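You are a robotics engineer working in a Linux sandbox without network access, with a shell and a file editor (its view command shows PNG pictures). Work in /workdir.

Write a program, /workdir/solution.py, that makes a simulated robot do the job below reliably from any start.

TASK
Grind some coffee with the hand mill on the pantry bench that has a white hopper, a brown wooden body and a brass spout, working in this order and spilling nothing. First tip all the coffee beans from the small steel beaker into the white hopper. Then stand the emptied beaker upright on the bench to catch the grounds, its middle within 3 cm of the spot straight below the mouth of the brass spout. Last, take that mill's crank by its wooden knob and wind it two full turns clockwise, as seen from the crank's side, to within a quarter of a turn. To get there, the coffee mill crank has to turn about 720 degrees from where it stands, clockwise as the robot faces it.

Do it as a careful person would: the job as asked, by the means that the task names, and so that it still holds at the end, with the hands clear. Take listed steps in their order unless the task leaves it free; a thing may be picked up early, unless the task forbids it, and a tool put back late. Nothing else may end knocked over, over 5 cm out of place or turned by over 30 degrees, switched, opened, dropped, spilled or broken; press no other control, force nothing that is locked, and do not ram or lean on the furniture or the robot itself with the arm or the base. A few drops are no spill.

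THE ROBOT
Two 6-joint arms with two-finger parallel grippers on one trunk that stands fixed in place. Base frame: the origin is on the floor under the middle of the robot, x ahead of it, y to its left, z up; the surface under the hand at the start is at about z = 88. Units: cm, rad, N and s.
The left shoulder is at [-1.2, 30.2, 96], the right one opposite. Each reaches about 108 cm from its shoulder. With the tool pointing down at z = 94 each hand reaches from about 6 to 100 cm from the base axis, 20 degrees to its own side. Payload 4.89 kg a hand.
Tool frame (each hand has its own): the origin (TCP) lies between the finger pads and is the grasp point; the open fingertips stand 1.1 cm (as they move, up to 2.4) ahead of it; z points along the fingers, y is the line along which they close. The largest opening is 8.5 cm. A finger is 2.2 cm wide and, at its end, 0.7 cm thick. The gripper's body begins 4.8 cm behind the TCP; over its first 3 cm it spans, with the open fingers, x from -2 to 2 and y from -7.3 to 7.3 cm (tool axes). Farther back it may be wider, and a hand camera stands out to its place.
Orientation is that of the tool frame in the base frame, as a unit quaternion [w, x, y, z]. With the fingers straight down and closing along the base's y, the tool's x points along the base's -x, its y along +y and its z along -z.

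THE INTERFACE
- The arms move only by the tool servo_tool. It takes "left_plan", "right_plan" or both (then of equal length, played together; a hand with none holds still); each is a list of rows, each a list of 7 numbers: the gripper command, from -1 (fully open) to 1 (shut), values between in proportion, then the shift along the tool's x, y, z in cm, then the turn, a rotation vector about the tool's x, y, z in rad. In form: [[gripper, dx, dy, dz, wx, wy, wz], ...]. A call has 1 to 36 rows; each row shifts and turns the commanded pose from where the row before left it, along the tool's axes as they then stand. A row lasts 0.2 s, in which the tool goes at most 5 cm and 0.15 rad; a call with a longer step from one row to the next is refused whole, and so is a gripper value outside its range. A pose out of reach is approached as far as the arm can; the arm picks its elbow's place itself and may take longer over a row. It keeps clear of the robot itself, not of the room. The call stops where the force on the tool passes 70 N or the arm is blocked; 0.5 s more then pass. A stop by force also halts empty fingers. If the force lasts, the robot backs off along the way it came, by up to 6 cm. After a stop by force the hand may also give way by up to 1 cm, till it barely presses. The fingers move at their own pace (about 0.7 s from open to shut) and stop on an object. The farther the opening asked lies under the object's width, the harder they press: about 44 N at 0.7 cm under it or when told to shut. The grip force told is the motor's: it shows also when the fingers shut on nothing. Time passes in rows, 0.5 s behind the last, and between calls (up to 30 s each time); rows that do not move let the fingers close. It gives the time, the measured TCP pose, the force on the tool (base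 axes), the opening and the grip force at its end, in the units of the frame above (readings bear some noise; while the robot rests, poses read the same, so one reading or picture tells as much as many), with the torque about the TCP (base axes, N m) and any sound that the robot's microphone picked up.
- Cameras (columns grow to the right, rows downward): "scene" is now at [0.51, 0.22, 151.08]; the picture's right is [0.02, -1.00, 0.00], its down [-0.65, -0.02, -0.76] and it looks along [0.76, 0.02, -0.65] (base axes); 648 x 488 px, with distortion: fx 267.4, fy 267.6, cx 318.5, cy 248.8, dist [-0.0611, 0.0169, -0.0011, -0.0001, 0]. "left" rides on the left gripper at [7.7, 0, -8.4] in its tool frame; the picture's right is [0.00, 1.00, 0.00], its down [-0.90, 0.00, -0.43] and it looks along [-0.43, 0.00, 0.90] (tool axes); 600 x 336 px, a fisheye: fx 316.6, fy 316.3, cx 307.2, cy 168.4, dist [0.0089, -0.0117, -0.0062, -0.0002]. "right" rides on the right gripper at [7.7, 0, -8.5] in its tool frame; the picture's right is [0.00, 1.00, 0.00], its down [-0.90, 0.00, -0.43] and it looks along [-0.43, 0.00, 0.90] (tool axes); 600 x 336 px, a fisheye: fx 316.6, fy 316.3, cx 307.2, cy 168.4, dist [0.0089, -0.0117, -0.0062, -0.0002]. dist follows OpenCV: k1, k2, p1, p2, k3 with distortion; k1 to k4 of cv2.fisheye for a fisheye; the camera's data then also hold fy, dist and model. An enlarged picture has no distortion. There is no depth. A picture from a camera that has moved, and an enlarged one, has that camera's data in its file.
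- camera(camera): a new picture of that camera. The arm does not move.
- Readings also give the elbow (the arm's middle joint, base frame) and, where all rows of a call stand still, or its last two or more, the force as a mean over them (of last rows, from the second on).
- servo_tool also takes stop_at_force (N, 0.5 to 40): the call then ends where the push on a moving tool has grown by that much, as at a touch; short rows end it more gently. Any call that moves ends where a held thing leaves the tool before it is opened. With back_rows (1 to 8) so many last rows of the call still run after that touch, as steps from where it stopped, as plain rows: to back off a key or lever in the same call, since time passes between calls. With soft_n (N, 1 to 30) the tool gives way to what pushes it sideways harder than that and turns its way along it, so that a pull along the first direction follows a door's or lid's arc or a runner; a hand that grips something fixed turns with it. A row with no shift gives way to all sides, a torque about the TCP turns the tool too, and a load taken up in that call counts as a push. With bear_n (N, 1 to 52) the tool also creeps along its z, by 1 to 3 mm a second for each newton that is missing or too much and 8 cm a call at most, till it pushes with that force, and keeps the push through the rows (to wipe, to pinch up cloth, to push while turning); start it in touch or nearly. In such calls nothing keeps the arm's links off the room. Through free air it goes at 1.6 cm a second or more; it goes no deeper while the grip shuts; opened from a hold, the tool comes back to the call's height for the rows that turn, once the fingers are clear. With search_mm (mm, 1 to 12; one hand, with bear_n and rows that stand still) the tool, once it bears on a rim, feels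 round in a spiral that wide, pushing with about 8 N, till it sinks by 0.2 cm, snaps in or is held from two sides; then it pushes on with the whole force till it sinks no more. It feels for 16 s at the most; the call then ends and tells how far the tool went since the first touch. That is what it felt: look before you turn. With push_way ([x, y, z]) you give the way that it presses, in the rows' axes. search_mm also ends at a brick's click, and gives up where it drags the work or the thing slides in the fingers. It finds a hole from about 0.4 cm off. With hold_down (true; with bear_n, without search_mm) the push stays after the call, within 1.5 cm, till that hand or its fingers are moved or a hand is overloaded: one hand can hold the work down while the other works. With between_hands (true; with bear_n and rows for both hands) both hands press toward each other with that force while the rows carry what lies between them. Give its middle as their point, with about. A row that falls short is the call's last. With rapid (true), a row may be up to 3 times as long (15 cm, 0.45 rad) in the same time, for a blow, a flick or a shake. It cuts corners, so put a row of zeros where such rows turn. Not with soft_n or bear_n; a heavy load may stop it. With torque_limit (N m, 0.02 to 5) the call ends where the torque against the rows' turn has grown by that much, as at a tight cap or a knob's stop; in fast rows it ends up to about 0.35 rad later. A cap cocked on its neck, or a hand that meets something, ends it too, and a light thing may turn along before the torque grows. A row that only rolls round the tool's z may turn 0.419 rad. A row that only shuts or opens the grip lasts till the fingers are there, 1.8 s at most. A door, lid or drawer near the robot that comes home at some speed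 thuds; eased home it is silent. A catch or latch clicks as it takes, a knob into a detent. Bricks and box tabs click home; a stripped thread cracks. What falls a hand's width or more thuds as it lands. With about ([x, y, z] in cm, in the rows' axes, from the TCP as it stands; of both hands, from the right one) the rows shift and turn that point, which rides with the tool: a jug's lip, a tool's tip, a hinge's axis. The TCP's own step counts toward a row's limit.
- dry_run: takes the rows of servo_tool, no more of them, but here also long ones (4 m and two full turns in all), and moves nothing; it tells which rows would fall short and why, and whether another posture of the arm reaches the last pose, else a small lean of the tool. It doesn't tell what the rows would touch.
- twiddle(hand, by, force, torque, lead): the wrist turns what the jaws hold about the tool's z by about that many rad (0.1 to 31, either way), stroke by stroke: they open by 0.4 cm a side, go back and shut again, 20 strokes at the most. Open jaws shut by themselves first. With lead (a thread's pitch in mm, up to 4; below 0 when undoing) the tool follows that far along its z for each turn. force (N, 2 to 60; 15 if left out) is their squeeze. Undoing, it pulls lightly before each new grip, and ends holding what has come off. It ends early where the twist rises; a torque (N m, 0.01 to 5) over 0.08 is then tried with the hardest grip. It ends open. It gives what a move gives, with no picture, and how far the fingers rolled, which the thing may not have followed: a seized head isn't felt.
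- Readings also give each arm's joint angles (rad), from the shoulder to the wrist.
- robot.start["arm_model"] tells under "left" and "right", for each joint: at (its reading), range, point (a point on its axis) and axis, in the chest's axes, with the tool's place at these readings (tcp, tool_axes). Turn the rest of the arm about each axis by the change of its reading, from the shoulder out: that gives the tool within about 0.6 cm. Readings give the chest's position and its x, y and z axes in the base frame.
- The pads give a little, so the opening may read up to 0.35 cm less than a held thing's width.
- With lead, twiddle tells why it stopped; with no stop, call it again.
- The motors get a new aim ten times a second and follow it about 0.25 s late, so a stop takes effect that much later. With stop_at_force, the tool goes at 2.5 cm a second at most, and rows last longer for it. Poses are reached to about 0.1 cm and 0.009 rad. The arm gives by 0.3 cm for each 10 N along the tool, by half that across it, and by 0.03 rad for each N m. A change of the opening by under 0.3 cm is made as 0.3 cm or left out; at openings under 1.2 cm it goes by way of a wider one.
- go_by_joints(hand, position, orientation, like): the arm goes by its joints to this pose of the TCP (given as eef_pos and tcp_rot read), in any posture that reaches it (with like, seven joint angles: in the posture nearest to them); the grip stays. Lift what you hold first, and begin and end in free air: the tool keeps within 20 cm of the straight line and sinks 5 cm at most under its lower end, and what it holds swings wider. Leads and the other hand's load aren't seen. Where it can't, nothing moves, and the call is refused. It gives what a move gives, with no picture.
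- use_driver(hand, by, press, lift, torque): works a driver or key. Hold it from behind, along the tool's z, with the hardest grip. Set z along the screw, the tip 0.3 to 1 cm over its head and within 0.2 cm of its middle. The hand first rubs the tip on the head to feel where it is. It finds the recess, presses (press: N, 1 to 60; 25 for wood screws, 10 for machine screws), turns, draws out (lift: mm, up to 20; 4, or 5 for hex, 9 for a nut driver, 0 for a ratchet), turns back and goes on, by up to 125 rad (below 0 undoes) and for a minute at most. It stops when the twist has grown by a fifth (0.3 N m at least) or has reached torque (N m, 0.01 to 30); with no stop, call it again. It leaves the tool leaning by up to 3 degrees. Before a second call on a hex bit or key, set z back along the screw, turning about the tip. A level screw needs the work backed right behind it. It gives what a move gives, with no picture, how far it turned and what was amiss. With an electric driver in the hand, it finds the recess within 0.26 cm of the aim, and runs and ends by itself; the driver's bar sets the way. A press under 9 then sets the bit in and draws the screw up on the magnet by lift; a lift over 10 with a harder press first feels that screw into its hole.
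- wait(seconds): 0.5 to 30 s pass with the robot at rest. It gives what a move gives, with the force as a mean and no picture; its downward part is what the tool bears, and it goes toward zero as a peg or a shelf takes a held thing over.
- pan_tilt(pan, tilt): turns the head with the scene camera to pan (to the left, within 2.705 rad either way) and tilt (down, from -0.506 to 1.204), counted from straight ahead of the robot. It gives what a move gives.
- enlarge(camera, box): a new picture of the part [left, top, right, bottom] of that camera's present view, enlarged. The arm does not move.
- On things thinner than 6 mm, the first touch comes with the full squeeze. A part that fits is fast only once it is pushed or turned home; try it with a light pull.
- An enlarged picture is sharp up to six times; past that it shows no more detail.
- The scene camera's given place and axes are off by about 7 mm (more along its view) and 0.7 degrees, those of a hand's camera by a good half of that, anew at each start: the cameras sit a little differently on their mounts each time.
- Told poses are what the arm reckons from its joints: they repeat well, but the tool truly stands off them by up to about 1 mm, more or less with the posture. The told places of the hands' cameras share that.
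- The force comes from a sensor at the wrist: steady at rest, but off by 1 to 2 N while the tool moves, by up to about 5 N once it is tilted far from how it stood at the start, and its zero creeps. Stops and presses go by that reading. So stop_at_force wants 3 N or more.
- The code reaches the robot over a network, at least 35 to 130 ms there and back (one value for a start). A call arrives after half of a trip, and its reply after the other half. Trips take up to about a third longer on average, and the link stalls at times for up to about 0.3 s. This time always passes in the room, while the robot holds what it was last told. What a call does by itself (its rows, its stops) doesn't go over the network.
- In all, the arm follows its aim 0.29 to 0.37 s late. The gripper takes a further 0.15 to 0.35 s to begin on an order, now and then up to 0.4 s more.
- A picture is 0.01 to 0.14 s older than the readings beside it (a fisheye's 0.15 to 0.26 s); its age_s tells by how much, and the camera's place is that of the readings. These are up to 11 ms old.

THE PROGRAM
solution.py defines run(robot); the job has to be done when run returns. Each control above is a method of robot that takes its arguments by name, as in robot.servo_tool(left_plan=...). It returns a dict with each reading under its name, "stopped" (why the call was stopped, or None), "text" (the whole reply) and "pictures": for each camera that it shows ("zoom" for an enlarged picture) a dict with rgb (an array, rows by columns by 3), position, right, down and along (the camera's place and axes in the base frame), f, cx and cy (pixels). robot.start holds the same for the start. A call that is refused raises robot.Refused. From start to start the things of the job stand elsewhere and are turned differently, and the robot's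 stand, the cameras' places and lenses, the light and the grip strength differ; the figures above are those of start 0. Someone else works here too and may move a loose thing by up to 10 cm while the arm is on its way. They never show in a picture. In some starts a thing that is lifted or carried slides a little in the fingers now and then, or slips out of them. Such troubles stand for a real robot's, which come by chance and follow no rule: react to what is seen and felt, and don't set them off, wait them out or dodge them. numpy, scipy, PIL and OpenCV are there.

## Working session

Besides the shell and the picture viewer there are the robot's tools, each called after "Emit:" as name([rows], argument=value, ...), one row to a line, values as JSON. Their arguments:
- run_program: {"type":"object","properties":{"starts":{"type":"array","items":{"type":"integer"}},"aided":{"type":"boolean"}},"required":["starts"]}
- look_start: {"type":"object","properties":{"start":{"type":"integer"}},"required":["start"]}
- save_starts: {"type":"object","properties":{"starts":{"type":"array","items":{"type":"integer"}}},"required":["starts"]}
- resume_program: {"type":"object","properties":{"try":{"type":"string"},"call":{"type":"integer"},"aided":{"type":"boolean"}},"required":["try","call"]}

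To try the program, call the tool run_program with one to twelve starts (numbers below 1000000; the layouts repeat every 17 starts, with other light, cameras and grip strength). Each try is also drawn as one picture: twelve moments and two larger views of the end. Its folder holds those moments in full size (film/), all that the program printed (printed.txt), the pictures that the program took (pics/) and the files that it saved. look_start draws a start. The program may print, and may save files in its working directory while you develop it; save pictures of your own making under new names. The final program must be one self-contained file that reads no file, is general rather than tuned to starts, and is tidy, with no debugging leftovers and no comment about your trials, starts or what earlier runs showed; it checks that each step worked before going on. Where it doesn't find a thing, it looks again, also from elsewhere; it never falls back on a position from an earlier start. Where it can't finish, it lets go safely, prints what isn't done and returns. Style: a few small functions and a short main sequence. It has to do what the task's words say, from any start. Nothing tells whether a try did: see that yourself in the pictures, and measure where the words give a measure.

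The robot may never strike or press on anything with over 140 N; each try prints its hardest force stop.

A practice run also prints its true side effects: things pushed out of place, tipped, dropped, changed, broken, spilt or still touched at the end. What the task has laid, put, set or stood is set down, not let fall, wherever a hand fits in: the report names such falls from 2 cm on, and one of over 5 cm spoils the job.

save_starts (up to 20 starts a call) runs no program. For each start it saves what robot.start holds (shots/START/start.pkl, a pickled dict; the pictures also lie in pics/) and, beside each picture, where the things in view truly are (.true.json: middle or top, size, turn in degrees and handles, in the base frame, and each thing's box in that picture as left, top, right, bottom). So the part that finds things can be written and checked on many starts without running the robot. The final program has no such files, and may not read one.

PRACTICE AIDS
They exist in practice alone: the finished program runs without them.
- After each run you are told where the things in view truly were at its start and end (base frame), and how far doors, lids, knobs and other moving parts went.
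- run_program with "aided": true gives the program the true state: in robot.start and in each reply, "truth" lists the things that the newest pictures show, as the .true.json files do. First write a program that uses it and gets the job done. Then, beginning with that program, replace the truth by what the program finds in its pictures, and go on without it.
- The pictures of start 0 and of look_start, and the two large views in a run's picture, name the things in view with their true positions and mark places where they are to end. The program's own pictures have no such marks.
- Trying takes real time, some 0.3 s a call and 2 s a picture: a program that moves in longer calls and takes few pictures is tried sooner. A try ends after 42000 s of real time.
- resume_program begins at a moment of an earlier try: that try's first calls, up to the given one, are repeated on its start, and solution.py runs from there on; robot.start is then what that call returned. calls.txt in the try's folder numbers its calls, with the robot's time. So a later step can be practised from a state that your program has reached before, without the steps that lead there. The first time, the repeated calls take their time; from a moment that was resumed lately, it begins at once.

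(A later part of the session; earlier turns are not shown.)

Emit:
run_program(starts=[1,3], aided=true)

```text
start 1: the program ran to its end; ended at 97 s after 39 calls; force stops 0; side effects: none; picture: runs/014_start1/film.png
truly, at the start (base frame, cm): beaker of coffee beans middle [47.8, 27.0, 92.3], turned -36.0 degrees; coffee mill middle [75.0, -0.8, 104.0], turned -90.0 degrees; coffee mill spout top [75.0, 7.7, 88.0], turned -90.0 degrees; coffee mill crank middle [64.3, -5.0, 102.2], turned to 0.0 degrees (shut 0.0, open 360.0)
truly, at the end (base frame, cm): beaker of coffee beans middle [74.9, 7.9, 92.3], turned -72.0 degrees; coffee mill middle [75.0, -0.8, 104.0], turned -90.0 degrees; coffee mill spout top [75.0, 7.7, 88.0], turned -90.0 degrees; coffee mill crank middle [64.3, -5.0, 102.2], turned to 0.0 degrees (shut 0.0, open 360.0); lid middle [45.0, -35.0, 100.4], turned -90.0 degrees; lid middle [45.0, -50.0, 100.4], turned -90.0 degrees
truly, parts that move: coffee mill crank turns from 0 (shut) to 360 (open) degrees: 0 at the start, 0 to 0 on the way, 0 at the end; burger press lever turns from 0 (shut) to 100 (open) degrees: 0 at the start, 0 to 0 on the way, 0 at the end; burger press ram slides from 0 (shut) to 85 (open) mm: 0 at the start, 0 to 0 on the way, 0 at the end

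start 3: the program ran to its end; ended at 395 s after 177 calls; force stops 0; side effects: bean cup tipped; bean cup is still touched; picture: runs/014_start3/film.png
truly, at the start (base frame, cm): beaker of coffee beans middle [56.2, 7.1, 92.3], turned -138.0 degrees; coffee mill middle [80.0, -5.8, 104.0], turned -90.0 degrees; coffee mill spout top [80.0, 2.7, 88.0], turned -90.0 degrees; coffee mill crank middle [69.3, -10.0, 102.2], turned to 0.0 degrees (shut 0.0, open 360.0)
truly, at the end (base frame, cm): beaker of coffee beans middle [57.4, 2.9, 132.7], turned 150.0 degrees; coffee mill middle [80.0, -5.8, 104.0], turned -90.0 degrees; coffee mill spout top [80.0, 2.7, 88.0], turned -90.0 degrees; coffee mill crank middle [69.3, -10.0, 102.2], turned to 0.0 degrees (shut 0.0, open 360.0); lid middle [50.0, -40.0, 100.4], turned -90.0 degrees
truly, parts that move: coffee mill crank turns from 0 (shut) to 360 (open) degrees: 0 at the start, 0 to 0 on the way, 0 at the end; burger press lever turns from 0 (shut) to 100 (open) degrees: 0 at the start, 0 to 0 on the way, 0 at the end; burger press ram slides from 0 (shut) to 85 (open) mm: 0 at the start, 0 to 0 on the way, 0 at the end
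```

```bash
cd /workdir; for s in 1 3; do echo == $s; cut -c1-200 runs/014_start$s/out.txt; done
```

```text
== 1
   8.4 see_beaker run U [47.25 27.89 92.25] 1.01 | true [47.8, 27.0, 92.3] tilt 0 yaw -36.0
   8.4 plan approach level True upright True z [ 0.96  0.19 -0.21]
  16.7 see_beaker approach U [47.5  27.14 92.25] 0.92 | true [47.8, 27.0, 92.3] tilt 0 yaw -36.0
  16.7 plan approach level True upright True z [ 0.96  0.17 -0.21]
  24.1 see_in_hand pick_up [ 0.16  0.   -0.03  0.   -0.    0.  ] err [-0.05 -0.21 -0.23]
  37.2 see_in_hand pour [ 0.16 -0.25  0.09 -0.   -0.   -0.01] err [ 0.07 -0.21 -0.12]
  42.9 see_in_hand pour [ 0.19 -0.25  0.12  0.   -0.    0.01] err [ 0.08 -0.19 -0.18]
  46.8 see_in_hand pour [ 0.22 -0.28  0.09 -0.   -0.   -0.  ] err [ 0.09 -0.29 -0.19]
  50.9 see_in_hand pour [ 0.22 -0.34  0.12 -0.    0.   -0.01] err [ 0.13 -0.44 -0.17]
  71.7 see_in_hand holds_beans [ 0.16 -0.22  0.03 -0.01  0.   -0.02] err [ 0.09 -0.19 -0.15]
  71.7 plan stand_under_spout level True upright True z [ 0.88 -0.43 -0.21]
  71.7 see_in_hand stand_under_spout [ 0.16 -0.22  0.03 -0.01  0.   -0.02] err [ 0.09 -0.19 -0.15]
  77.8 see_in_hand stand_under_spout [ 0.19 -0.25  0.   -0.    0.   -0.02] err [ 0.09 -0.23 -0.24]
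  82.3 see_in_hand stand_under_spout [ 0.16 -0.22  0.06 -0.01  0.   -0.03] err [ 0.04 -0.17 -0.03]
  85.8 STOP set_down stopped in row 8 (left hand): the force on the tool changed by as much as was asked; the c [75.27  7.67 93.72] [ 31.98 -42.1  139.98]
  90.2 see_beaker stand_under_spout L173 [84.44  6.6  91.15] 0.74 | true [74.9, 7.9, 92.3] tilt 0 yaw -72.0
  96.5 Not done: the hand can't get at the beaker
  96.5 end
== 3
   7.6 see_beaker run U [57.37  6.99 92.25] 1.29 | true [56.2, 7.1, 92.3] tilt 0 yaw -138.0
   7.6 plan approach level True upright True z [ 0.81 -0.55 -0.21]
  15.3 see_beaker approach U [56.99  6.49 92.25] 1.00 | true [56.2, 7.1, 92.3] tilt 0 yaw -138.0
  15.3 plan approach level True upright True z [ 0.8  -0.56 -0.21]
  22.5 see_in_hand pick_up [ 0.12 -0.03  0.22 -0.   -0.   -0.02] err [ 0.16 -0.    0.67]
  33.1 see_in_hand pour [ 0.16 -0.03  0.25 -0.   -0.   -0.01] err [ 0.2  -0.07  0.55]
  39.4 see_in_hand pour [ 0.38 -0.    0.13 -0.    0.   -0.01] err [ 0.15 -0.03  0.53]
  43.2 see_in_hand pour [ 0.31  0.03  0.12 -0.   -0.   -0.02] err [0.13 0.02 0.65]
  47.3 see_in_hand pour [ 0.31  0.03  0.12 -0.01 -0.   -0.02] err [0.06 0.08 0.68]
  67.5 STOP pour stopped in row 21 (left hand): the held thing left the tool; the commanded pose is now the [ 59.13   2.27 131.42] [ 32.04 -41.99 140.03]
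  67.5 Trying again: the left hand lost its hold
  72.6 see_beaker find_beaker L-70 [63.5  -6.02 91.15] 0.81 | true [63.7, -6.0, 91.2] tilt 87 yaw -155.0
  72.6 plan approach level False upright False z [ 0.07 -0.2  -0.98]
  83.6 see_beaker approach L-77 [64.   -4.65 91.15] 0.85 | true [63.7, -6.0, 91.2] tilt 87 yaw -155.0
  83.6 plan approach level False upright False z [ 0.05 -0.2  -0.98]
  89.9 see_beaker approach L-78 [64.12 -4.78 91.15] 0.77 | true [63.7, -6.0, 91.2] tilt 87 yaw -155.0
  89.9 plan approach level False upright False z [ 0.04 -0.2  -0.98]
 105.9 STOP set_down stopped in row 8 (left hand): the force on the tool changed by as much as was asked; the c [58.83  0.3  90.74] [ 32.03 -41.99 140.03]
 113.4 plan approach level False upright False z [ 0.04 -0.2  -0.98]
 119.2 see_beaker approach L94 [59.74 -1.86 91.15] 0.94 | true [59.5, -2.7, 91.2] tilt 87 yaw -163.0
 119.2 plan approach level False upright True z [ 0.02 -0.21 -0.98]
 126.4 see_in_hand pick_up [ 0.16 -0.4   0.47  0.02  0.    0.09] err [ 0.74 -0.11 -0.23]
 135.9 STOP pick_up stopped in row 21 (left hand): the held thing left the tool; the commanded pose is now the [ 55.07   3.89 131.94] [ 32.02 -41.99 140.03]
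 135.9 Trying again: the left hand lost its hold
 142.6 see_beaker find_beaker L101 [56.12 16.63 91.15] 0.80 | true [56.9, 16.5, 91.2] tilt 87 yaw -172.0
 142.6 plan approach level False upright True z [ 0.07 -0.19 -0.98]
 153.9 see_beaker approach L87 [56.74 17.39 91.15] 1.19 | true [56.9, 16.5, 91.2] tilt 87 yaw -172.0
 153.9 plan approach level False upright True z [-0.04 -0.2  -0.98]
 161.3 see_beaker approach L87 [57.24 17.4  91.15] 0.95 | true [56.9, 16.5, 91.2] tilt 87 yaw -172.0
 161.3 plan approach level False upright True z [-0.04 -0.2  -0.98]
 168.4 see_in_hand pick_up [ 0.03  0.63  0.41 -0.01 -0.   -0.02] err [ 0.61 -0.51  0.19]
 179.5 STOP pick_up stopped in row 10 (left hand): the held thing left the tool; the commanded pose is now the [ 57.46   1.92 110.42] [ 32.04 -41.99 140.03]
 179.5 Trying again: the left hand lost its hold
 192.8 see_beaker find_beaker L153 [60.73  4.76 91.15] 0.74 | true [59.1, 4.7, 91.2] tilt 87 yaw -24.0
 192.8 plan approach level False upright True z [ 0.19 -0.09 -0.98]
 203.5 see_beaker approach L90 [58.1   5.64 91.15] 0.97 | true [59.1, 4.7, 91.2] tilt 87 yaw -24.0
 203.5 plan approach level False upright True z [ 0.   -0.21 -0.98]
 216.3 see_beaker approach L79 [59.23  5.66 91.15] 1.20 | true [59.1, 4.7, 91.2] tilt 87 yaw -24.0
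 216.3 plan approach level False upright True z [-0.04 -0.2  -0.98]
 222.9 see_beaker approach L79 [59.25  5.24 91.15] 1.23 | true [59.1, 4.7, 91.2] tilt 87 yaw -24.0
 222.9 plan approach level False upright True z [-0.04 -0.2  -0.98]
 229.9 see_in_hand pick_up [-0.44  0.12  0.66 -0.03  0.   -0.11] err [0.13 0.16 0.84]
 240.7 Trying again: a move was refused: it found no way there; nothing moved
 254.9 STOP set_down stopped in row 8 (left hand): the force on the tool changed by as much as was asked; the c [59.41  0.42 90.69] [ 32.03 -41.99 140.03]
 269.9 see_beaker find_beaker L-97 [58.61 -1.3  91.15] 0.84 | true [59.0, -1.6, 91.1] tilt 87 yaw -24.0
 269.9 plan approach level False upright True z [ 0.06  0.2  -0.98]
 281.1 see_beaker approach L-91 [59.11 -2.19 91.15] 0.81 | true [59.0, -1.6, 91.1] tilt 87 yaw -24.0
 281.1 plan approach level False upright False z [-0.   -0.21 -0.98]
 296.2 see_beaker approach L78 [59.13 -0.59 91.15] 1.18 | true [59.0, -1.6, 91.1] tilt 87 yaw -24.0
 296.2 plan approach level False upright True z [-0.04 -0.2  -0.98]
 302.7 see_beaker approach L78 [59.27 -0.58 91.15] 1.18 | true [59.0, -1.6, 91.1] tilt 87 yaw -24.0
 302.7 plan approach level False upright True z [-0.04 -0.2  -0.98]
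 309.8 see_in_hand pick_up [-0.87  0.09  0.9  -0.03 -0.   -0.1 ] err [0.15 0.09 0.83]
 319.4 STOP pick_up stopped in row 21 (left hand): the held thing left the tool; the commanded pose is now the [ 55.19   3.98 132.03] [ 32.03 -41.99 140.03]
 319.4 Trying again: the left hand lost its hold
 325.8 see_beaker find_beaker L-130 [ 51.11 -13.52  91.15] 1.17 | true [49.9, -13.5, 91.2] tilt 87 yaw 140.0
 325.8 plan approach level False upright True z [ 0.14  0.16 -0.98]
 338.1 see_beaker approach L-129 [ 49.59 -13.67  91.15] 1.18 | true [49.9, -13.5, 91.2] tilt 87 yaw 140.0
 338.1 plan approach level False upright True z [ 0.13  0.16 -0.98]
 345.1 see_in_hand pick_up [-0.31 -0.06  0.63 -0.01  0.   -0.05] err [0.03 0.09 0.6 ]
 356.0 STOP pick_up stopped in row 15 (left hand): the held thing left the tool; the commanded pose is now the [ 55.89   2.61 123.67] [ 32.04 -41.99 140.03]
 356.0 Trying again: the left hand lost its hold
 363.5 see_beaker find_beaker L-113 [54.11 -7.41 91.15] 0.92 | true [52.9, -7.4, 91.2] tilt 87 yaw 155.0
 363.5 plan approach level False upright True z [ 0.08  0.19 -0.98]
 375.0 see_beaker approach L-113 [52.71 -7.69 91.15] 1.26 | true [52.9, -7.4, 91.2] tilt 87 yaw 155.0
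 375.0 plan approach level False upright True z [ 0.08  0.19 -0.98]
 382.0 see_in_hand pick_up [-0.35 -0.03  0.62 -0.01  0.   -0.05] err [0.02 0.08 0.57]
 393.5 Trying again: a move was refused: it found no way there; nothing moved
 394.9 Not done: the left hand fell short of its aim
 394.9 end
```

```bash
cd /workdir && cat dev/main.py
```

```text
"""Grinds coffee: tips the beans into the hopper, stands the beaker under the spout and winds the crank twice round.

The left hand works the beaker, the right hand the crank. Lengths are in cm, angles in rad. `mill` is the point of the
bench under the hopper. A beaker's pose is six numbers: the middle of its mouth, and its axis from foot to mouth.
"""
from collections import namedtuple

import cv2
import numpy as np
from scipy.ndimage import map_coordinates
from scipy.spatial.transform import Rotation


class Mishap(Exception):
    """A step went wrong and may be tried again."""


class Unfinished(Exception):
    """The job can't be taken further."""


# ---------------------------------------------------------------- shapes

def unit(v):
    return v / np.linalg.norm(v, axis=-1, keepdims=True)


def wrap(angle, span=2 * np.pi):
    return (angle + span / 2) % span - span / 2


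def heading(yaw):
    return np.array([np.cos(yaw), np.sin(yaw), 0])


def turn(vector):
    return Rotation.from_rotvec(vector).as_matrix()


def turn_between(axes, goal):
    return Rotation.from_matrix(axes.T @ goal).as_rotvec()


def facing(yaw, pitch, roll=0.0):
    """Tool axes that point along yaw and down by pitch, with the camera on top at no roll."""
    z, y = heading(yaw) * np.cos(pitch) - UP * np.sin(pitch), np.cross(heading(yaw), UP)
    return np.stack([np.cross(y, z), y, z], 1) @ turn([0, 0, roll])


def between(start, goal, shares):
    way = turn_between(start[1], goal[1])
    return [(start[0] + (goal[0] - start[0]) * share, start[1] @ turn(way * share)) for share in shares]


def grid(*ranges):
    return np.stack(np.meshgrid(*ranges), -1).reshape(-1, len(ranges))


def block(*spans):
    return grid(*[np.linspace(low, high, 2 + int((high - low) / 1.6)) for low, high in spans])


def line(*corners):
    return np.vstack([np.linspace(a, b, 8, endpoint=False) for a, b in zip(corners, corners[1:])] + [corners[-1]])


def arc(middle, radius, u, v, turns=1.0):
    angles = np.linspace(0, 2 * np.pi * turns, int(28 * turns) + 1)[:, None]
    return middle + radius * (np.cos(angles) * u + np.sin(angles) * v)


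AHEAD, LEFT, UP = np.eye(3)
BENCH = 88.0
RIM, FOOT, HEIGHT = 3.35, 2.95, 8.5       # the beaker's radii and height
HOPPER, HOPPER_RADIUS = 32 * UP, 5.8      # places on the mill count from `mill`
UNDER_SPOUT = 12.7 * LEFT
HUB, CRANK = np.array([-13.2, 0, 20]), 8.5  # the knob's circle
FREE_PLACE = np.array([-22, 9, 0])
MILL_BOXES = np.array([
    [[-6.5, -5.5, 0], [6.7, 5.5, 1]], [[-2.5, -2.5, 0], [2.5, 2.5, 13]], [[-5.8, -5.8, 12.4], [5.8, 5.8, 32]],
    [[-9.5, -1.2, 10], [-5, 1.2, 22]], [[-15.6, -1.3, 10.2], [-9, 1.3, 12.8]], [[-1.5, 5, 13], [1.5, 14.2, 19]],
    [[14, -99, 0], [99, 99, 99]]])        # foot, column, body and hopper, crank, knob, spout, the room behind
HAND = np.vstack([block((-1.1, 1.1), (3.3, 4.8), (-2, 1.8)), block((-1.1, 1.1), (-4.8, -3.3), (-2, 1.8)),
                  block((-1.9, 1.9), (-6.5, 6.5), (-5, -2.2)), block((-1.5, 1.5), (-7, 7), (-9, -4)),
                  block((-5.6, 10), (-2.5, 2.5), (-13, -7.5)), block((-4, 4), (-4, 4), (-28, -13))])
PITCH = np.radians(12)                    # of the hand that holds the beaker upright
HELD = np.r_[2.7 * facing(0, PITCH)[2] - 0.75 * facing(0, PITCH)[0], facing(0, PITCH)[2]]  # its pose in that hand
OPEN, SHUT = -1, 1


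def beaker_points(pose):
    mouth, axis = pose[:3], unit(pose[3:])
    u = unit(np.cross(axis, np.eye(3)[np.abs(axis).argmin()]))
    return np.vstack([arc(mouth - s * HEIGHT * axis, RIM + s * (FOOT - RIM), u, np.cross(axis, u)) for s in (0, 0.5, 1)])


def middle_of(pose):
    return pose[:3] - HEIGHT / 2 * unit(pose[3:])


def knob_at(angle):
    """The knob's place from the hub, at an angle clockwise from straight down."""
    return CRANK * (np.sin(angle) * LEFT - np.cos(angle) * UP)


# ---------------------------------------------------------------- seeing

class View:
    """A picture with its camera: tells what is seen at points of the room."""

    def __init__(self, picture):
        self.camera = picture
        self.eye = np.array(picture["position"], float)
        self.axes = np.array([picture[key] for key in ("right", "down", "along")])
        rgb = np.log(cv2.GaussianBlur(picture["rgb"].astype("f4"), (0, 0), 1) + 10)
        light, warmth = rgb.mean(2), rgb[..., 0] - rgb[..., 2]
        pale = light > np.median(light)
        self.light, self.warmth = light - np.median(light[pale]), warmth - np.median(warmth[pale])
        self.plain = np.where((np.abs(self.warmth) < 0.35) & (self.light > -1), self.light, np.nan)

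    def pixels(self, points):
        cam = self.camera
        x, y, z = np.moveaxis((points - self.eye) @ self.axes.T, -1, 0)
        r = np.hypot(x, y) + 1e-9
        if cam.get("model") == "fisheye":
            t, dist = np.minimum(np.arctan2(r, z), 1.5), cam["dist"]
        else:
            t, dist = np.minimum(r / np.maximum(z, 1e-6), 2), cam.get("dist", [0, 0])[:2]
        scale = t * np.polyval([*dist[::-1], 1], t * t) / r
        return np.stack([cam["cy"] + cam.get("fy", cam["f"]) * y * scale, cam["cx"] + cam["f"] * x * scale])

    def at(self, layer, points):
        return map_coordinates(layer, self.pixels(points), order=1)

    def step(self, layer, curve, width):
        """The rise of a layer from one side of a curve to the other, piece by piece."""
        ends = self.pixels(curve)
        middle, way = (ends[..., 1:] + ends[..., :-1]) / 2, np.diff(ends)
        size = np.maximum(1.2, width * self.camera["f"] / np.linalg.norm(curve[..., 1:, :] - self.eye, axis=-1))
        across = np.stack([way[1], -way[0]]) * size / (np.hypot(*way) + 1e-9)
        outer, inner = (map_coordinates(layer, middle + s * across, order=1, cval=np.nan) for s in (1, -1))
        return np.nan_to_num(outer - inner)


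def fit(score, view, guess, ways, counts, width=0.8):
    """Searches from a guess in steps along the given ways, coarse to fine. Gives the best score and its pose."""
    for scale in (1, 0.5, 0.25, 0.12):
        poses = guess + scale * grid(*[np.arange(-n, n + 1) for n in counts]) @ np.array(ways)
        guess, counts = poses[score(view, poses[:, None], width * scale).argmax()], [2] * len(ways)
    return score(view, guess[None, None], width / 3)[0], guess


def mill_score(view, mill, width):
    """How well the black foot, the brown body with its dark ring and the brass spout show at this place."""
    foot = line([-6.3, 5.4, 0.4], [-6.3, -5.4, 0.4], [6.7, -5.4, 0.4], [6.7, 5.4, 0.4], [-6.3, 5.4, 0.4])
    body = line([-4.5, 4.9, 23], [-4.5, 4.9, 14.5], [-5.2, 5.7, 12.7], [-5.2, -5.7, 12.7], [-4.5, -4.9, 14.5], [-4.5, -4.9, 23])
    spout = line([0, 14.1, 17.3], [0, 13.8, 13], [-0.8, 11.6, 13], [0, 11.3, 15.3], [0, 6, 16.6])
    edges = [(view.light, foot, 0.4), (view.warmth, body, -0.2), (view.warmth, spout, -0.2),
             (view.warmth, arc([-4.8, 0, 20], 4, UP, LEFT), 0.2)]
    return sum(weight * np.tanh(2 * view.step(layer, mill + curve, width)).mean(-1) for layer, curve, weight in edges)


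def mouth_score(view, pose, width):
    """How much darker it is inside the beaker's rim than outside."""
    mouth, axis = pose[..., :3], unit(pose[..., 3:])
    side = unit(np.cross(axis, view.eye - mouth))
    return np.tanh(view.step(view.light, arc(mouth, RIM, np.cross(side, axis), side), width) / 0.3).mean(-1)


def beaker_score(view, pose, width):
    mouth, axis = pose[..., :3], unit(pose[..., 3:])
    foot, sight = mouth - HEIGHT * axis, unit(view.eye - mouth)
    side = unit(np.cross(axis, sight))
    near = np.cross(side, axis)
    facing = np.sum(axis * sight, -1, keepdims=True)
    out = np.sign(facing) * near
    top, bottom = arc(mouth, RIM, side, -out, 0.5), arc(foot, FOOT, -side, out, 0.5)
    flanks = [np.linspace(a[:, -1], b[:, 0], 10, axis=1) for a, b in ((top, bottom), (bottom, top))]
    outline = np.concatenate([view.step(view.plain, part, width) for part in (top, bottom, *flanks)], -1)
    wall = np.concatenate([arc(mouth - depth * axis, FOOT, side, near, 0.5)[:, 2:-2:2] for depth in (2, 4.5, 7)], 1)
    return (np.tanh(np.abs(outline) / 0.1).mean(-1) - 1.5 * np.isnan(view.at(view.plain, wall)).mean(-1)
            + np.clip(4 * facing[:, 0, 0], 0, 1) * (mouth_score(view, pose, width) - 0.3))


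def knob_score(view, pose, width):
    """How well the wooden knob and its steel arm show. A pose is the hub and the crank's angle."""
    hub, way = pose[..., :3], knob_at(pose[..., 3:])
    knob = hub + way + np.linspace(-1.5, 2, 5)[:, None] * AHEAD
    side = unit(np.cross(AHEAD, view.eye - knob))
    beside = np.maximum(*(view.at(view.warmth, knob + s * side) for s in (-2, 2)))
    steel = hub + 4 * AHEAD + np.linspace(0.3, 0.7, 5)[:, None] * way
    return (view.at(view.warmth, knob) - np.maximum(beside, 0) / 2 - np.abs(view.at(view.warmth, steel))).mean(-1)


def see_mill(view, around, reach):
    score, mill = fit(mill_score, view, around, [AHEAD, LEFT], [reach, reach])
    return mill if score > 0.3 else None


def postures(place):
    """The beaker upright, upside down and lying all ways round at a place of the bench, with the ways to vary each."""
    shifts = list(np.eye(6)[:2])
    yield np.r_[place + HEIGHT * UP, UP], shifts
    yield np.r_[place, -UP], shifts
    for yaw in np.radians(np.arange(0, 360, 15)):
        axis, swivel = heading(yaw) + 0.05 * UP, 0.15 * heading(yaw + np.pi / 2)
        yield np.r_[place + (RIM + FOOT) / 2 * UP + HEIGHT / 2 * axis, axis], shifts + [np.r_[HEIGHT / 2 * swivel, swivel]]


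def see_beaker(view, around, reach):
    place = np.array([*around[:2], BENCH])
    score, pose = max((fit(beaker_score, view, guess, ways, [reach, reach, 0][:len(ways)]) for guess, ways in postures(place)),
                      key=lambda found: found[0])
    return pose if score > 0.6 else None


def see_in_hand(arm):
    """The pose, in the tool's frame, of the beaker whose mouth is before the hand's camera."""
    view, (position, axes) = arm.look(), arm.pose()
    x, y, z = axes.T
    ways = [np.r_[0.25 * x, 0, 0, 0], np.r_[0.25 * y, 0, 0, 0], np.r_[0.25 * z, 0, 0, 0], np.r_[0, 0, 0, 0.07 * z]]
    score, pose = fit(mouth_score, view, np.r_[position + axes @ HELD[:3], axes @ HELD[3:]], ways, [9, 2, 6, 3], 0.15)
    if score < 0.2:
        raise Mishap("the beaker's mouth isn't seen between the fingers")
    return np.r_[(pose[:3] - position) @ axes, unit(pose[3:]) @ axes]


def holds_beans(arm):
    held, view, (position, axes) = see_in_hand(arm), arm.look(), arm.pose()
    floor = arc(held[:3] - (HEIGHT - 0.5) * held[3:], 2, np.cross(LEFT, held[3:]), LEFT)
    return False


# ---------------------------------------------------------------- moving

class Arm:
    def __init__(self, robot, side):
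        self.robot, self.side, self.sign = robot, side, 1 if side == "left" else -1
        self.base = np.array([6, 42 * self.sign, 96])
        self.reply, self.jaws, self.holding = robot.start, OPEN, False

    def read(self, name):
        return np.array(self.reply[f"{self.side}_{name}"], float)

    def pose(self):
        return self.read("eef_pos"), Rotation.from_quat(np.roll(self.read("tcp_rot"), -1)).as_matrix()

    def look(self):
        return View(self.robot.camera(camera=self.side)["pictures"][self.side])

    def bearing(self, point):
        return np.arctan2(point[1] - self.base[1], point[0] - self.base[0])

    def joints(self, position, axes, level):
        """The joint angles for a pose, with the wrist turned over if the hand is to work level. None if it's awkward."""
        wrist, flip = position - 24.2 * axes[:, 2] - self.base, -1 if level else 1
        if np.hypot(*wrist[:2]) < 18:
            return None
        pan = np.arctan2(wrist[1], wrist[0]) + self.sign * np.arcsin(13.4 / np.hypot(*wrist[:2]))
        out, side = heading(pan), heading(pan + np.pi / 2)
        link = flip * unit(np.cross(axes[:, 2], side))
        r, h = (wrist - 10 * link) @ out, (wrist - 10 * link)[2]
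        elbow = np.arccos(np.clip((r * r + h * h - 42.5 ** 2 - 39.2 ** 2) / (2 * 42.5 * 39.2), -1, 1))
        lift = np.arctan2(r, h) - np.arctan2(39.2 * np.sin(elbow), 42.5 + 39.2 * np.cos(elbow))
        bend = wrap(lift + elbow + np.arctan2(link[2], link @ out) - 1.8) + 1.8
        swerve = np.arccos(-self.sign * axes[:, 2] @ side)
        roll = self.sign * np.arctan2(np.cross(link, axes[:, 0]) @ axes[:, 2], -link @ axes[:, 0])
        if 0.4 < elbow < 2.6 and -1 < bend < 4.3 and 0.45 < swerve < (2.35 if level else 2.6) and abs(roll) < 3:
            return [float(q) for q in (-self.sign * pan, lift, 0, elbow, bend, flip * swerve, roll)]

    def send(self, control, **arguments):
        """Makes a call that moves, and raises Mishap unless it ends as asked."""
        try:
            self.reply = getattr(self.robot, control)(**arguments)
        except self.robot.Refused as refusal:
            raise Mishap(f"a move was refused: {refusal}") from None
        stopped = self.reply["stopped"]
        if self.holding and (self.read("opening") < self.holding - 0.8 or "left the tool" in (stopped or "")):
            self.holding = False
            raise Mishap(f"the {self.side} hand lost its hold")
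        if stopped and "stop_at_force" not in arguments:
            raise Mishap(stopped)
        return stopped

    def follow(self, poses, start=None, **options):
        """Goes through the poses, one a row. Tells whether a touch ended it."""
        for first in range(0, len(poses), 36):
            path = [start or self.pose()] + poses[first:first + 36]
            rows = [[self.jaws, *((b[0] - a[0]) @ a[1]).tolist(), *turn_between(a[1], b[1]).tolist()] for a, b in zip(path, path[1:])]
            if self.send("servo_tool", **{f"{self.side}_plan": rows}, **options):
                return True
            if np.linalg.norm(self.pose()[0] - path[-1][0]) > 2:
                raise Mishap(f"the {self.side} hand fell short of its aim")
        return False

    def move(self, position, axes=None, pace=3.0, **options):
        """Goes straight to a pose, easing in and out, at up to `pace` cm a row."""
        start = self.pose()
        axes = start[1] if axes is None else axes
        rows = max(np.linalg.norm(position - start[0]) / pace, np.linalg.norm(turn_between(start[1], axes)) / 0.13, 0.5)
        shares = (1 - np.cos(np.linspace(0, np.pi, 1 + int(np.ceil(rows * np.pi / 2)))[1:])) / 2
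        return self.follow(between(start, (position, axes), shares), **options)

    def swing(self, position, axes, level=True):
        orientation = np.roll(Rotation.from_matrix(axes).as_quat(), 1)
        self.send("go_by_joints", hand=self.side, position=position.tolist(), orientation=orientation.tolist(),
                  like=self.joints(position, axes, level))

    def grip(self, jaws):
        self.jaws, self.holding = jaws, False
        self.send("servo_tool", **{f"{self.side}_plan": [[jaws, 0, 0, 0, 0, 0, 0]]})

    def close_on(self, width):
< truncated lines 315-328 >
... where the arm may change its posture."""
    position = np.array([max(mill[0] - 26, 45), mill[1] + 14, BENCH + 44])
    return position, facing(arm.bearing(position) + 0.15, PITCH)


def resting(held, axes, place):
    """Where the tool is when the beaker that it holds rests on a place of the bench."""
    shift = -axes @ middle_of(held)
    shift[2] = -(beaker_points(held) @ axes[2]).min()
    return place + shift


def strikes(points, mill):
    points = points - mill
    inside = (points[:, None] > MILL_BOXES[:, 0] - 0.8) & (points[:, None] < MILL_BOXES[:, 1] + 0.8)
    return inside.all(-1).any() or points[:, 2].min() < 0.2


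def crowding(points, overview):
    """How many of the points may lie within the coloured things on the bench; the lowest count most."""
    coloured = [np.abs(overview.at(overview.warmth, p)) > 0.6 for p in (points, points * [1, 1, 0] + (BENCH + 1) * UP)]
    return np.sum(coloured[0] * coloured[1] * np.exp((BENCH + 4 - points[:, 2]) / 2))


def grasps(arm, beaker):
    """Ways to take the beaker as it rests: the point between the pads, yaw, pitch and how roundabout it is."""
    axis, middle, out = beaker[3:], middle_of(beaker), arm.bearing(beaker)
    for swerve in np.radians(np.arange(-180, 180, 15)):
        if axis[2] > 0.5:
            axes = facing(out + swerve, PITCH)
            yield beaker[:3] - axes @ HELD[:3], out + swerve, PITCH, 3 * abs(swerve - 0.1)
            for pitch in (np.pi / 2, 1.0):
                yield middle + 1.8 * UP, out + swerve, pitch, abs(wrap(swerve, np.pi)) - 3 * pitch + 5
        elif axis[2] < -0.5:
            yield middle + 2.2 * UP, out + swerve, 2.1, abs(swerve)
    if abs(axis[2]) < 0.5:
        for swerve, pitch in grid([0, -0.15, 0.15, np.pi], [np.pi / 2 + PITCH, 1.35, 1.05, 0.8]):
            yaw = np.arctan2(axis[1], axis[0]) + swerve
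            yield middle - 1.5 * np.sign(np.cos(pitch)) * heading(yaw) - 0.5 * UP, yaw, pitch, abs(np.sin(swerve)) + abs(np.cos(pitch))


def make_route(arm, mill, beaker, point, yaw, pitch):
    """The poses from the hover to a grasp, and on to the free place with the beaker."""
    axes, level, hover = facing(yaw, pitch), pitch == PITCH, hover_pose(arm, mill)
    held = np.r_[(beaker[:3] - point) @ axes, unit(beaker[3:]) @ axes]
    near = point + (7 * UP - 8 * heading(yaw) if level else -10 * axes[:, 2])
    end = facing(yaw, pitch - 1.5) if beaker[5] < -0.5 else axes
    end = facing(arm.bearing(mill + FREE_PLACE) + 0.2, PITCH) if level else end
    return held, Route(hover if level else (hover[0], axes), (near + 15 * UP, axes), (near, axes), (point, axes), (point + 2.5 * UP, axes),
                       (resting(held, end, mill + FREE_PLACE) + 2.5 * UP, end), level, held[3:] @ HELD[3:] > 0.96)


def passable(arm, mill, held, route):
    for leg in range(5):
        body = HAND if leg < 4 else np.vstack([HAND, beaker_points(held)])
        for position, axes in between(route[leg], route[leg + 1], np.linspace(0, 1, 12)):
            if arm.joints(position, axes, route.level) is None or strikes(position + body @ axes.T, mill):
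                return False
    return True


def plan(arm, site, beaker):
    """The handiest route to the beaker that the arm can follow without touching the mill."""
    detour = 10 if np.linalg.norm((middle_of(beaker) - site.mill - FREE_PLACE)[:2]) > 4 else 1000
    options = []
    for point, yaw, pitch, cost in grasps(arm, beaker):
        held, route = make_route(arm, site.mill, beaker, point, yaw, pitch)
        options.append((cost + detour * (not route.upright) + crowding(point + HAND @ route.grasp[1].T, site.overview), held, route))
    for _, held, route in sorted(options, key=lambda option: option[0]):
        if passable(arm, site.mill, held, route):
            return held, route
    raise Unfinished("the hand can't get at the beaker")


# ---------------------------------------------------------------- finding

def find_mill(robot):
    """Gives the mill's place and the head camera's view in which it was found."""
    picture = robot.start["pictures"]["scene"]
    for pan in (0, 0.6, -0.6, None):
        view = View(picture)
        mill = see_mill(view, np.array([70, 0, BENCH]), 45)
        if mill is not None:
            return mill, view
        if pan is not None:
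            robot.pan_tilt(pan=pan, tilt=0.7)
            picture = robot.camera(camera="scene")["pictures"]["scene"]
    raise Unfinished("the mill wasn't found")


def aligned(view, mill):
    """Takes out the camera's own error, by the mill as it shows in the view."""
    seen = see_mill(view, mill, 5)
    if seen is not None:
        view.eye += mill - seen
    return view


def park(arm):
    arm.swing(np.array([52, 32 * arm.sign, BENCH + 52]), facing(-0.2 * arm.sign, 0.35))


def views_of_bench(robot, arm, mill):
    place = mill + FREE_PLACE
    park(arm)
    robot.pan_tilt(pan=float(np.arctan2(place[1], place[0])), tilt=0.8)
    wide = View(robot.camera(camera="scene")["pictures"]["scene"])
    rows, columns = wide.pixels(mill + grid([-36, 6], [-14, 32], [0, 24]))
    height, width = wide.light.shape
    box = [max(columns.min(), 0), max(rows.min(), 0), min(columns.max(), width), min(rows.max(), height)]
    yield View(robot.enlarge(camera="scene", box=[int(edge) for edge in box])["pictures"]["zoom"])
    yield wide
    for yaw in (-0.7, -0.2):
        arm.move(np.array([max(place[0] - 10, 40), place[1] + 10, BENCH + 42]), facing(yaw, 0.6))
        yield arm.look()


def find_beaker(robot, arm, mill):
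    for view in views_of_bench(robot, arm, mill):
        beaker = see_beaker(aligned(view, mill), mill + FREE_PLACE, 32)
        if beaker is not None:
            return beaker
    raise Unfinished("the beaker wasn't found")


# ---------------------------------------------------------------- the beaker

def approach(arm, site, beaker):
    """Brings the open fingers before the beaker, following it if it is seen elsewhere. Gives its hold and route."""
    last = None
    for _ in range(4):
        held, route = plan(arm, site, beaker)
        if last is None or last.level != route.level or np.linalg.norm(turn_between(last.near[1], route.near[1])) > 0.6:
            if last is not None:
                arm.move(*last.high)
                arm.move(*last.hover)
            arm.swing(*route.hover, route.level)
            arm.move(*route.high)
        elif np.linalg.norm(last.near[0] - route.near[0]) < 1.5:
            return held, route
        else:
            arm.move(*last.high)
            arm.move(*route.high)
        arm.move(*route.near)
        beaker, last = see_beaker(arm.look(), middle_of(beaker), 12), route
        if beaker is None:
            break
    raise Mishap("the beaker isn't where it was seen")


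def set_down(arm, position):
    """Lowers the beaker till it touches the bench, and opens."""
    arm.move(position + UP, pace=1.5)
    arm.move(position - 1.5 * UP, pace=0.3, stop_at_force=4)
    arm.grip(OPEN)


def pick_up(arm, site, beaker):
    """Takes the beaker so that it is upright in the level hand; if need be, first moves it to the free place."""
    for _ in range(4):
        held, route = approach(arm, site, beaker)
        arm.move(*route.near)
        if arm.move(*route.grasp, pace=0.8, stop_at_force=10):
            raise Mishap("the hand met something on its way to the beaker")
        if route.upright and np.linalg.norm((see_in_hand(arm) - held)[:3]) > 1.5:
            raise Mishap("the beaker isn't between the fingers")
        arm.close_on(2 * RIM - 0.2)
        arm.move(*route.lifted, pace=1)
        arm.move(*route.carried, pace=2)
        position, axes = route.carried
        if not route.upright:
            set_down(arm, position - 2.5 * UP)
            arm.move(position - 8 * axes[:, 2])
            beaker = np.r_[position - 2.5 * UP + axes @ held[:3], axes @ held[3:]]
        arm.move(route.hover[0])
        if route.upright:
            if not route.level:
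                arm.swing(*hover_pose(arm, site.mill))
            return
    raise Mishap("the beaker couldn't be brought upright")


def pour_pose(mill, held, axes):
    """The tool's pose that has the beaker's lip just over the hopper, with the hand and the beaker clear of its rim."""
    axis = axes @ held[3:]
    flow = unit(axis * [1, 1, 0])
    lip = axes @ held[:3] + RIM * np.cross(np.cross(UP, flow), axis)
    body = np.vstack([HAND @ axes.T - lip, -np.linspace(0, HEIGHT, 30)[:, None] * axis]) - 1.2 * flow
    beyond = np.maximum(0, np.hypot(body[:, 0], body[:, 1]) - HOPPER_RADIUS - 0.4)
    height = max(1.2, (0.8 - body[:, 2] - 2 * beyond).max())
    return mill + HOPPER + height * UP - 1.2 * flow - lip, axes


def pour(arm, mill):
    """Rolls the beaker over above the hopper, slowly while the beans run, and rights it again."""
    held, yaw = see_in_hand(arm), arm.bearing(mill)

    def poses(pitch, degrees):
        return [pour_pose(mill, held, facing(yaw, pitch, roll)) for roll in np.radians(degrees)]

    pitch = next((p for p in np.radians(np.arange(25, -16, -5)) if all(arm.joints(*pose, True) for pose in poses(p, [30, 60, 90, 120]))), None)
    if pitch is None:
        raise Unfinished("the hopper is out of reach")
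    arm.move(*poses(pitch, [30])[0], pace=2)
    for first, last, step in ((30, 75, 3), (75, 100, 1.5), (100, 120, 0.75), (120, 145, 1.5)):
        held = see_in_hand(arm) if first <= 100 else held
        arm.follow(poses(pitch, np.arange(first + step, last + 0.01, step)))
    arm.follow(poses(pitch, np.arange(140, 29, -5)))
    arm.move(*hover_pose(arm, mill), pace=2)


def stand_under_spout(arm, site):
    """Sets the beaker down under the spout and takes the hand away. Gives the beaker's pose as it is then seen."""
    spot = site.mill + UNDER_SPOUT
    _, route = plan(arm, site, np.r_[spot + HEIGHT * UP, UP])
    for place, axes, pace in ((site.mill + FREE_PLACE, route.carried[1], 2.5), (spot, route.grasp[1], 2)):
        arm.move(resting(see_in_hand(arm), axes, place) + 2.5 * UP, axes, pace)
    set_down(arm, resting(see_in_hand(arm), route.grasp[1], spot))
    arm.move(*route.near, pace=1.5)
    beaker = see_beaker(arm.look(), spot, 8)
    arm.move(*route.high)
    arm.move(*route.hover)
    return beaker


def stands_under_spout(beaker, mill):
    return beaker is not None and beaker[5] > 0.9 and np.linalg.norm((beaker[:3] - mill - UNDER_SPOUT)[:2]) < 2


def let_go(arm, mill):
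    """Sets down what the left hand still holds, opens it and takes it up out of the way."""
    if arm.holding:
        position, axes = arm.pose()
        rest = resting(HELD, axes, mill + FREE_PLACE)
        arm.move(np.array([*rest[:2], position[2] + 1]), pace=2)
        set_down(arm, rest)
    arm.grip(OPEN)
    position, axes = arm.pose()
    hover = hover_pose(arm, mill)[0]
    if np.linalg.norm(position - hover) > 10:
        arm.move(position - 6 * axes[:, 2] + 3 * UP, pace=1.5)
        arm.move(np.array([*arm.pose()[0][:2], max(position[2], BENCH + 28)]))
        arm.move(hover)


def fill_and_place(robot, arm, site, beaker, done):
    """Pours the beans and stands the beaker under the spout, starting over from wherever a mishap leaves it."""
    for _ in range(8):
        try:
            pick_up(arm, site, find_beaker(robot, arm, site.mill) if beaker is None else beaker)
            while "pour" not in done:
                pour(arm, site.mill)
                if not holds_beans(arm):
                    done.add("pour")
            beaker = stand_under_spout(arm, site)
            if stands_under_spout(beaker, site.mill):
                done.add("place")
                return park(arm)
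        except Mishap as mishap:
            print(f"Trying again: {mishap}")
            let_go(arm, site.mill)
            beaker = None
    raise Unfinished("the beaker kept getting away")


# ---------------------------------------------------------------- the crank

def look_at_crank(arm, mill):
    """Gives the hub's place and the crank's angle, as seen from before the mill."""
    arm.move(mill + HUB - 12 * AHEAD + 4 * UP, facing(0, 0))
    view = arm.look()
    seen = see_mill(view, mill, 3)
    hub = (mill if seen is None else (mill + 2 * seen) / 3) + HUB
    score, pose = fit(knob_score, view, np.r_[hub, 0], [[0, 0, 0, 0.05]], [63])
    if score < 0.3:
        raise Mishap("the knob isn't seen")
    return hub, pose[3]


def wind_strokes(arm, hub, angle, goal):
    """Takes the knob and winds it to the goal, rolling the hand back for a new grip at each half turn. Yields the angle reached."""
    roll = wrap(angle, np.pi)
    arm.move(hub + knob_at(angle) - 7 * AHEAD, facing(0, 0, roll))
    if arm.move(hub + knob_at(angle), pace=0.8, stop_at_force=10):
        raise Mishap("the hand met something on its way to the knob")
    while angle < goal - 0.02:
        idle, aim = arm.read("ft_force"), arm.pose()
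        arm.close_on(2.5)
        while (sweep := min(np.pi / 4, np.pi / 2 - roll, goal - angle)) > 0.01:
            poses = [(hub + knob_at(angle + a), facing(0, 0, roll + a)) for a in np.linspace(0, sweep, 10)[1:]]
            arm.follow(poses, start=aim)
            aim, angle, roll, outward = poses[-1], angle + sweep, roll + sweep, unit(knob_at(angle + sweep))
            hub = hub + 0.01 * ((arm.read("ft_force") - idle) @ outward) * outward
            yield angle
        arm.grip(-0.3)
        if angle < goal - 0.02:
            arm.follow([(hub + knob_at(angle), facing(0, 0, a)) for a in np.linspace(roll, roll - np.pi, 12)[1:]])
            roll -= np.pi


def back_off(arm):
    arm.grip(OPEN)
    arm.move(arm.pose()[0] - 7 * AHEAD, pace=1.5)


def wind(arm, mill):
    """Winds the crank two turns clockwise, and looks at where it has come to."""
    arm.swing(np.array([max(mill[0] - 27, 42), mill[1], BENCH + 40]), facing(0.2, 0.2))
    hub, angle = look_at_crank(arm, mill)
    goal = angle + 4 * np.pi
    for _ in range(4):
        try:
            for angle in wind_strokes(arm, hub, angle, goal):
                pass
        except Mishap as mishap:
            print(f"Trying again: {mishap}")
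        back_off(arm)
        hub, seen = look_at_crank(arm, mill)
        angle += wrap(seen - angle)
        if abs(angle - goal) < 0.4:
            return
    raise Unfinished(f"the crank stands {np.degrees(goal - angle):.0f} degrees short")


def run(robot):
    left, right, done = Arm(robot, "left"), Arm(robot, "right"), set()
    try:
        mill, overview = find_mill(robot)
        right.move(np.array([32, -42, BENCH + 52]))
        left.swing(*hover_pose(left, mill))
        seen = see_mill(left.look(), mill, 5)
        site = Site(seen, aligned(overview, seen))
        fill_and_place(robot, left, site, see_beaker(site.overview, site.mill + FREE_PLACE, 32), done)
        wind(right, site.mill)
        right.move(np.array([max(mill[0] - 27, 42), mill[1] - 12, BENCH + 42]), facing(0.2, 0.2))
    except (Mishap, Unfinished) as trouble:
        print(f"Not done: {trouble}")
```

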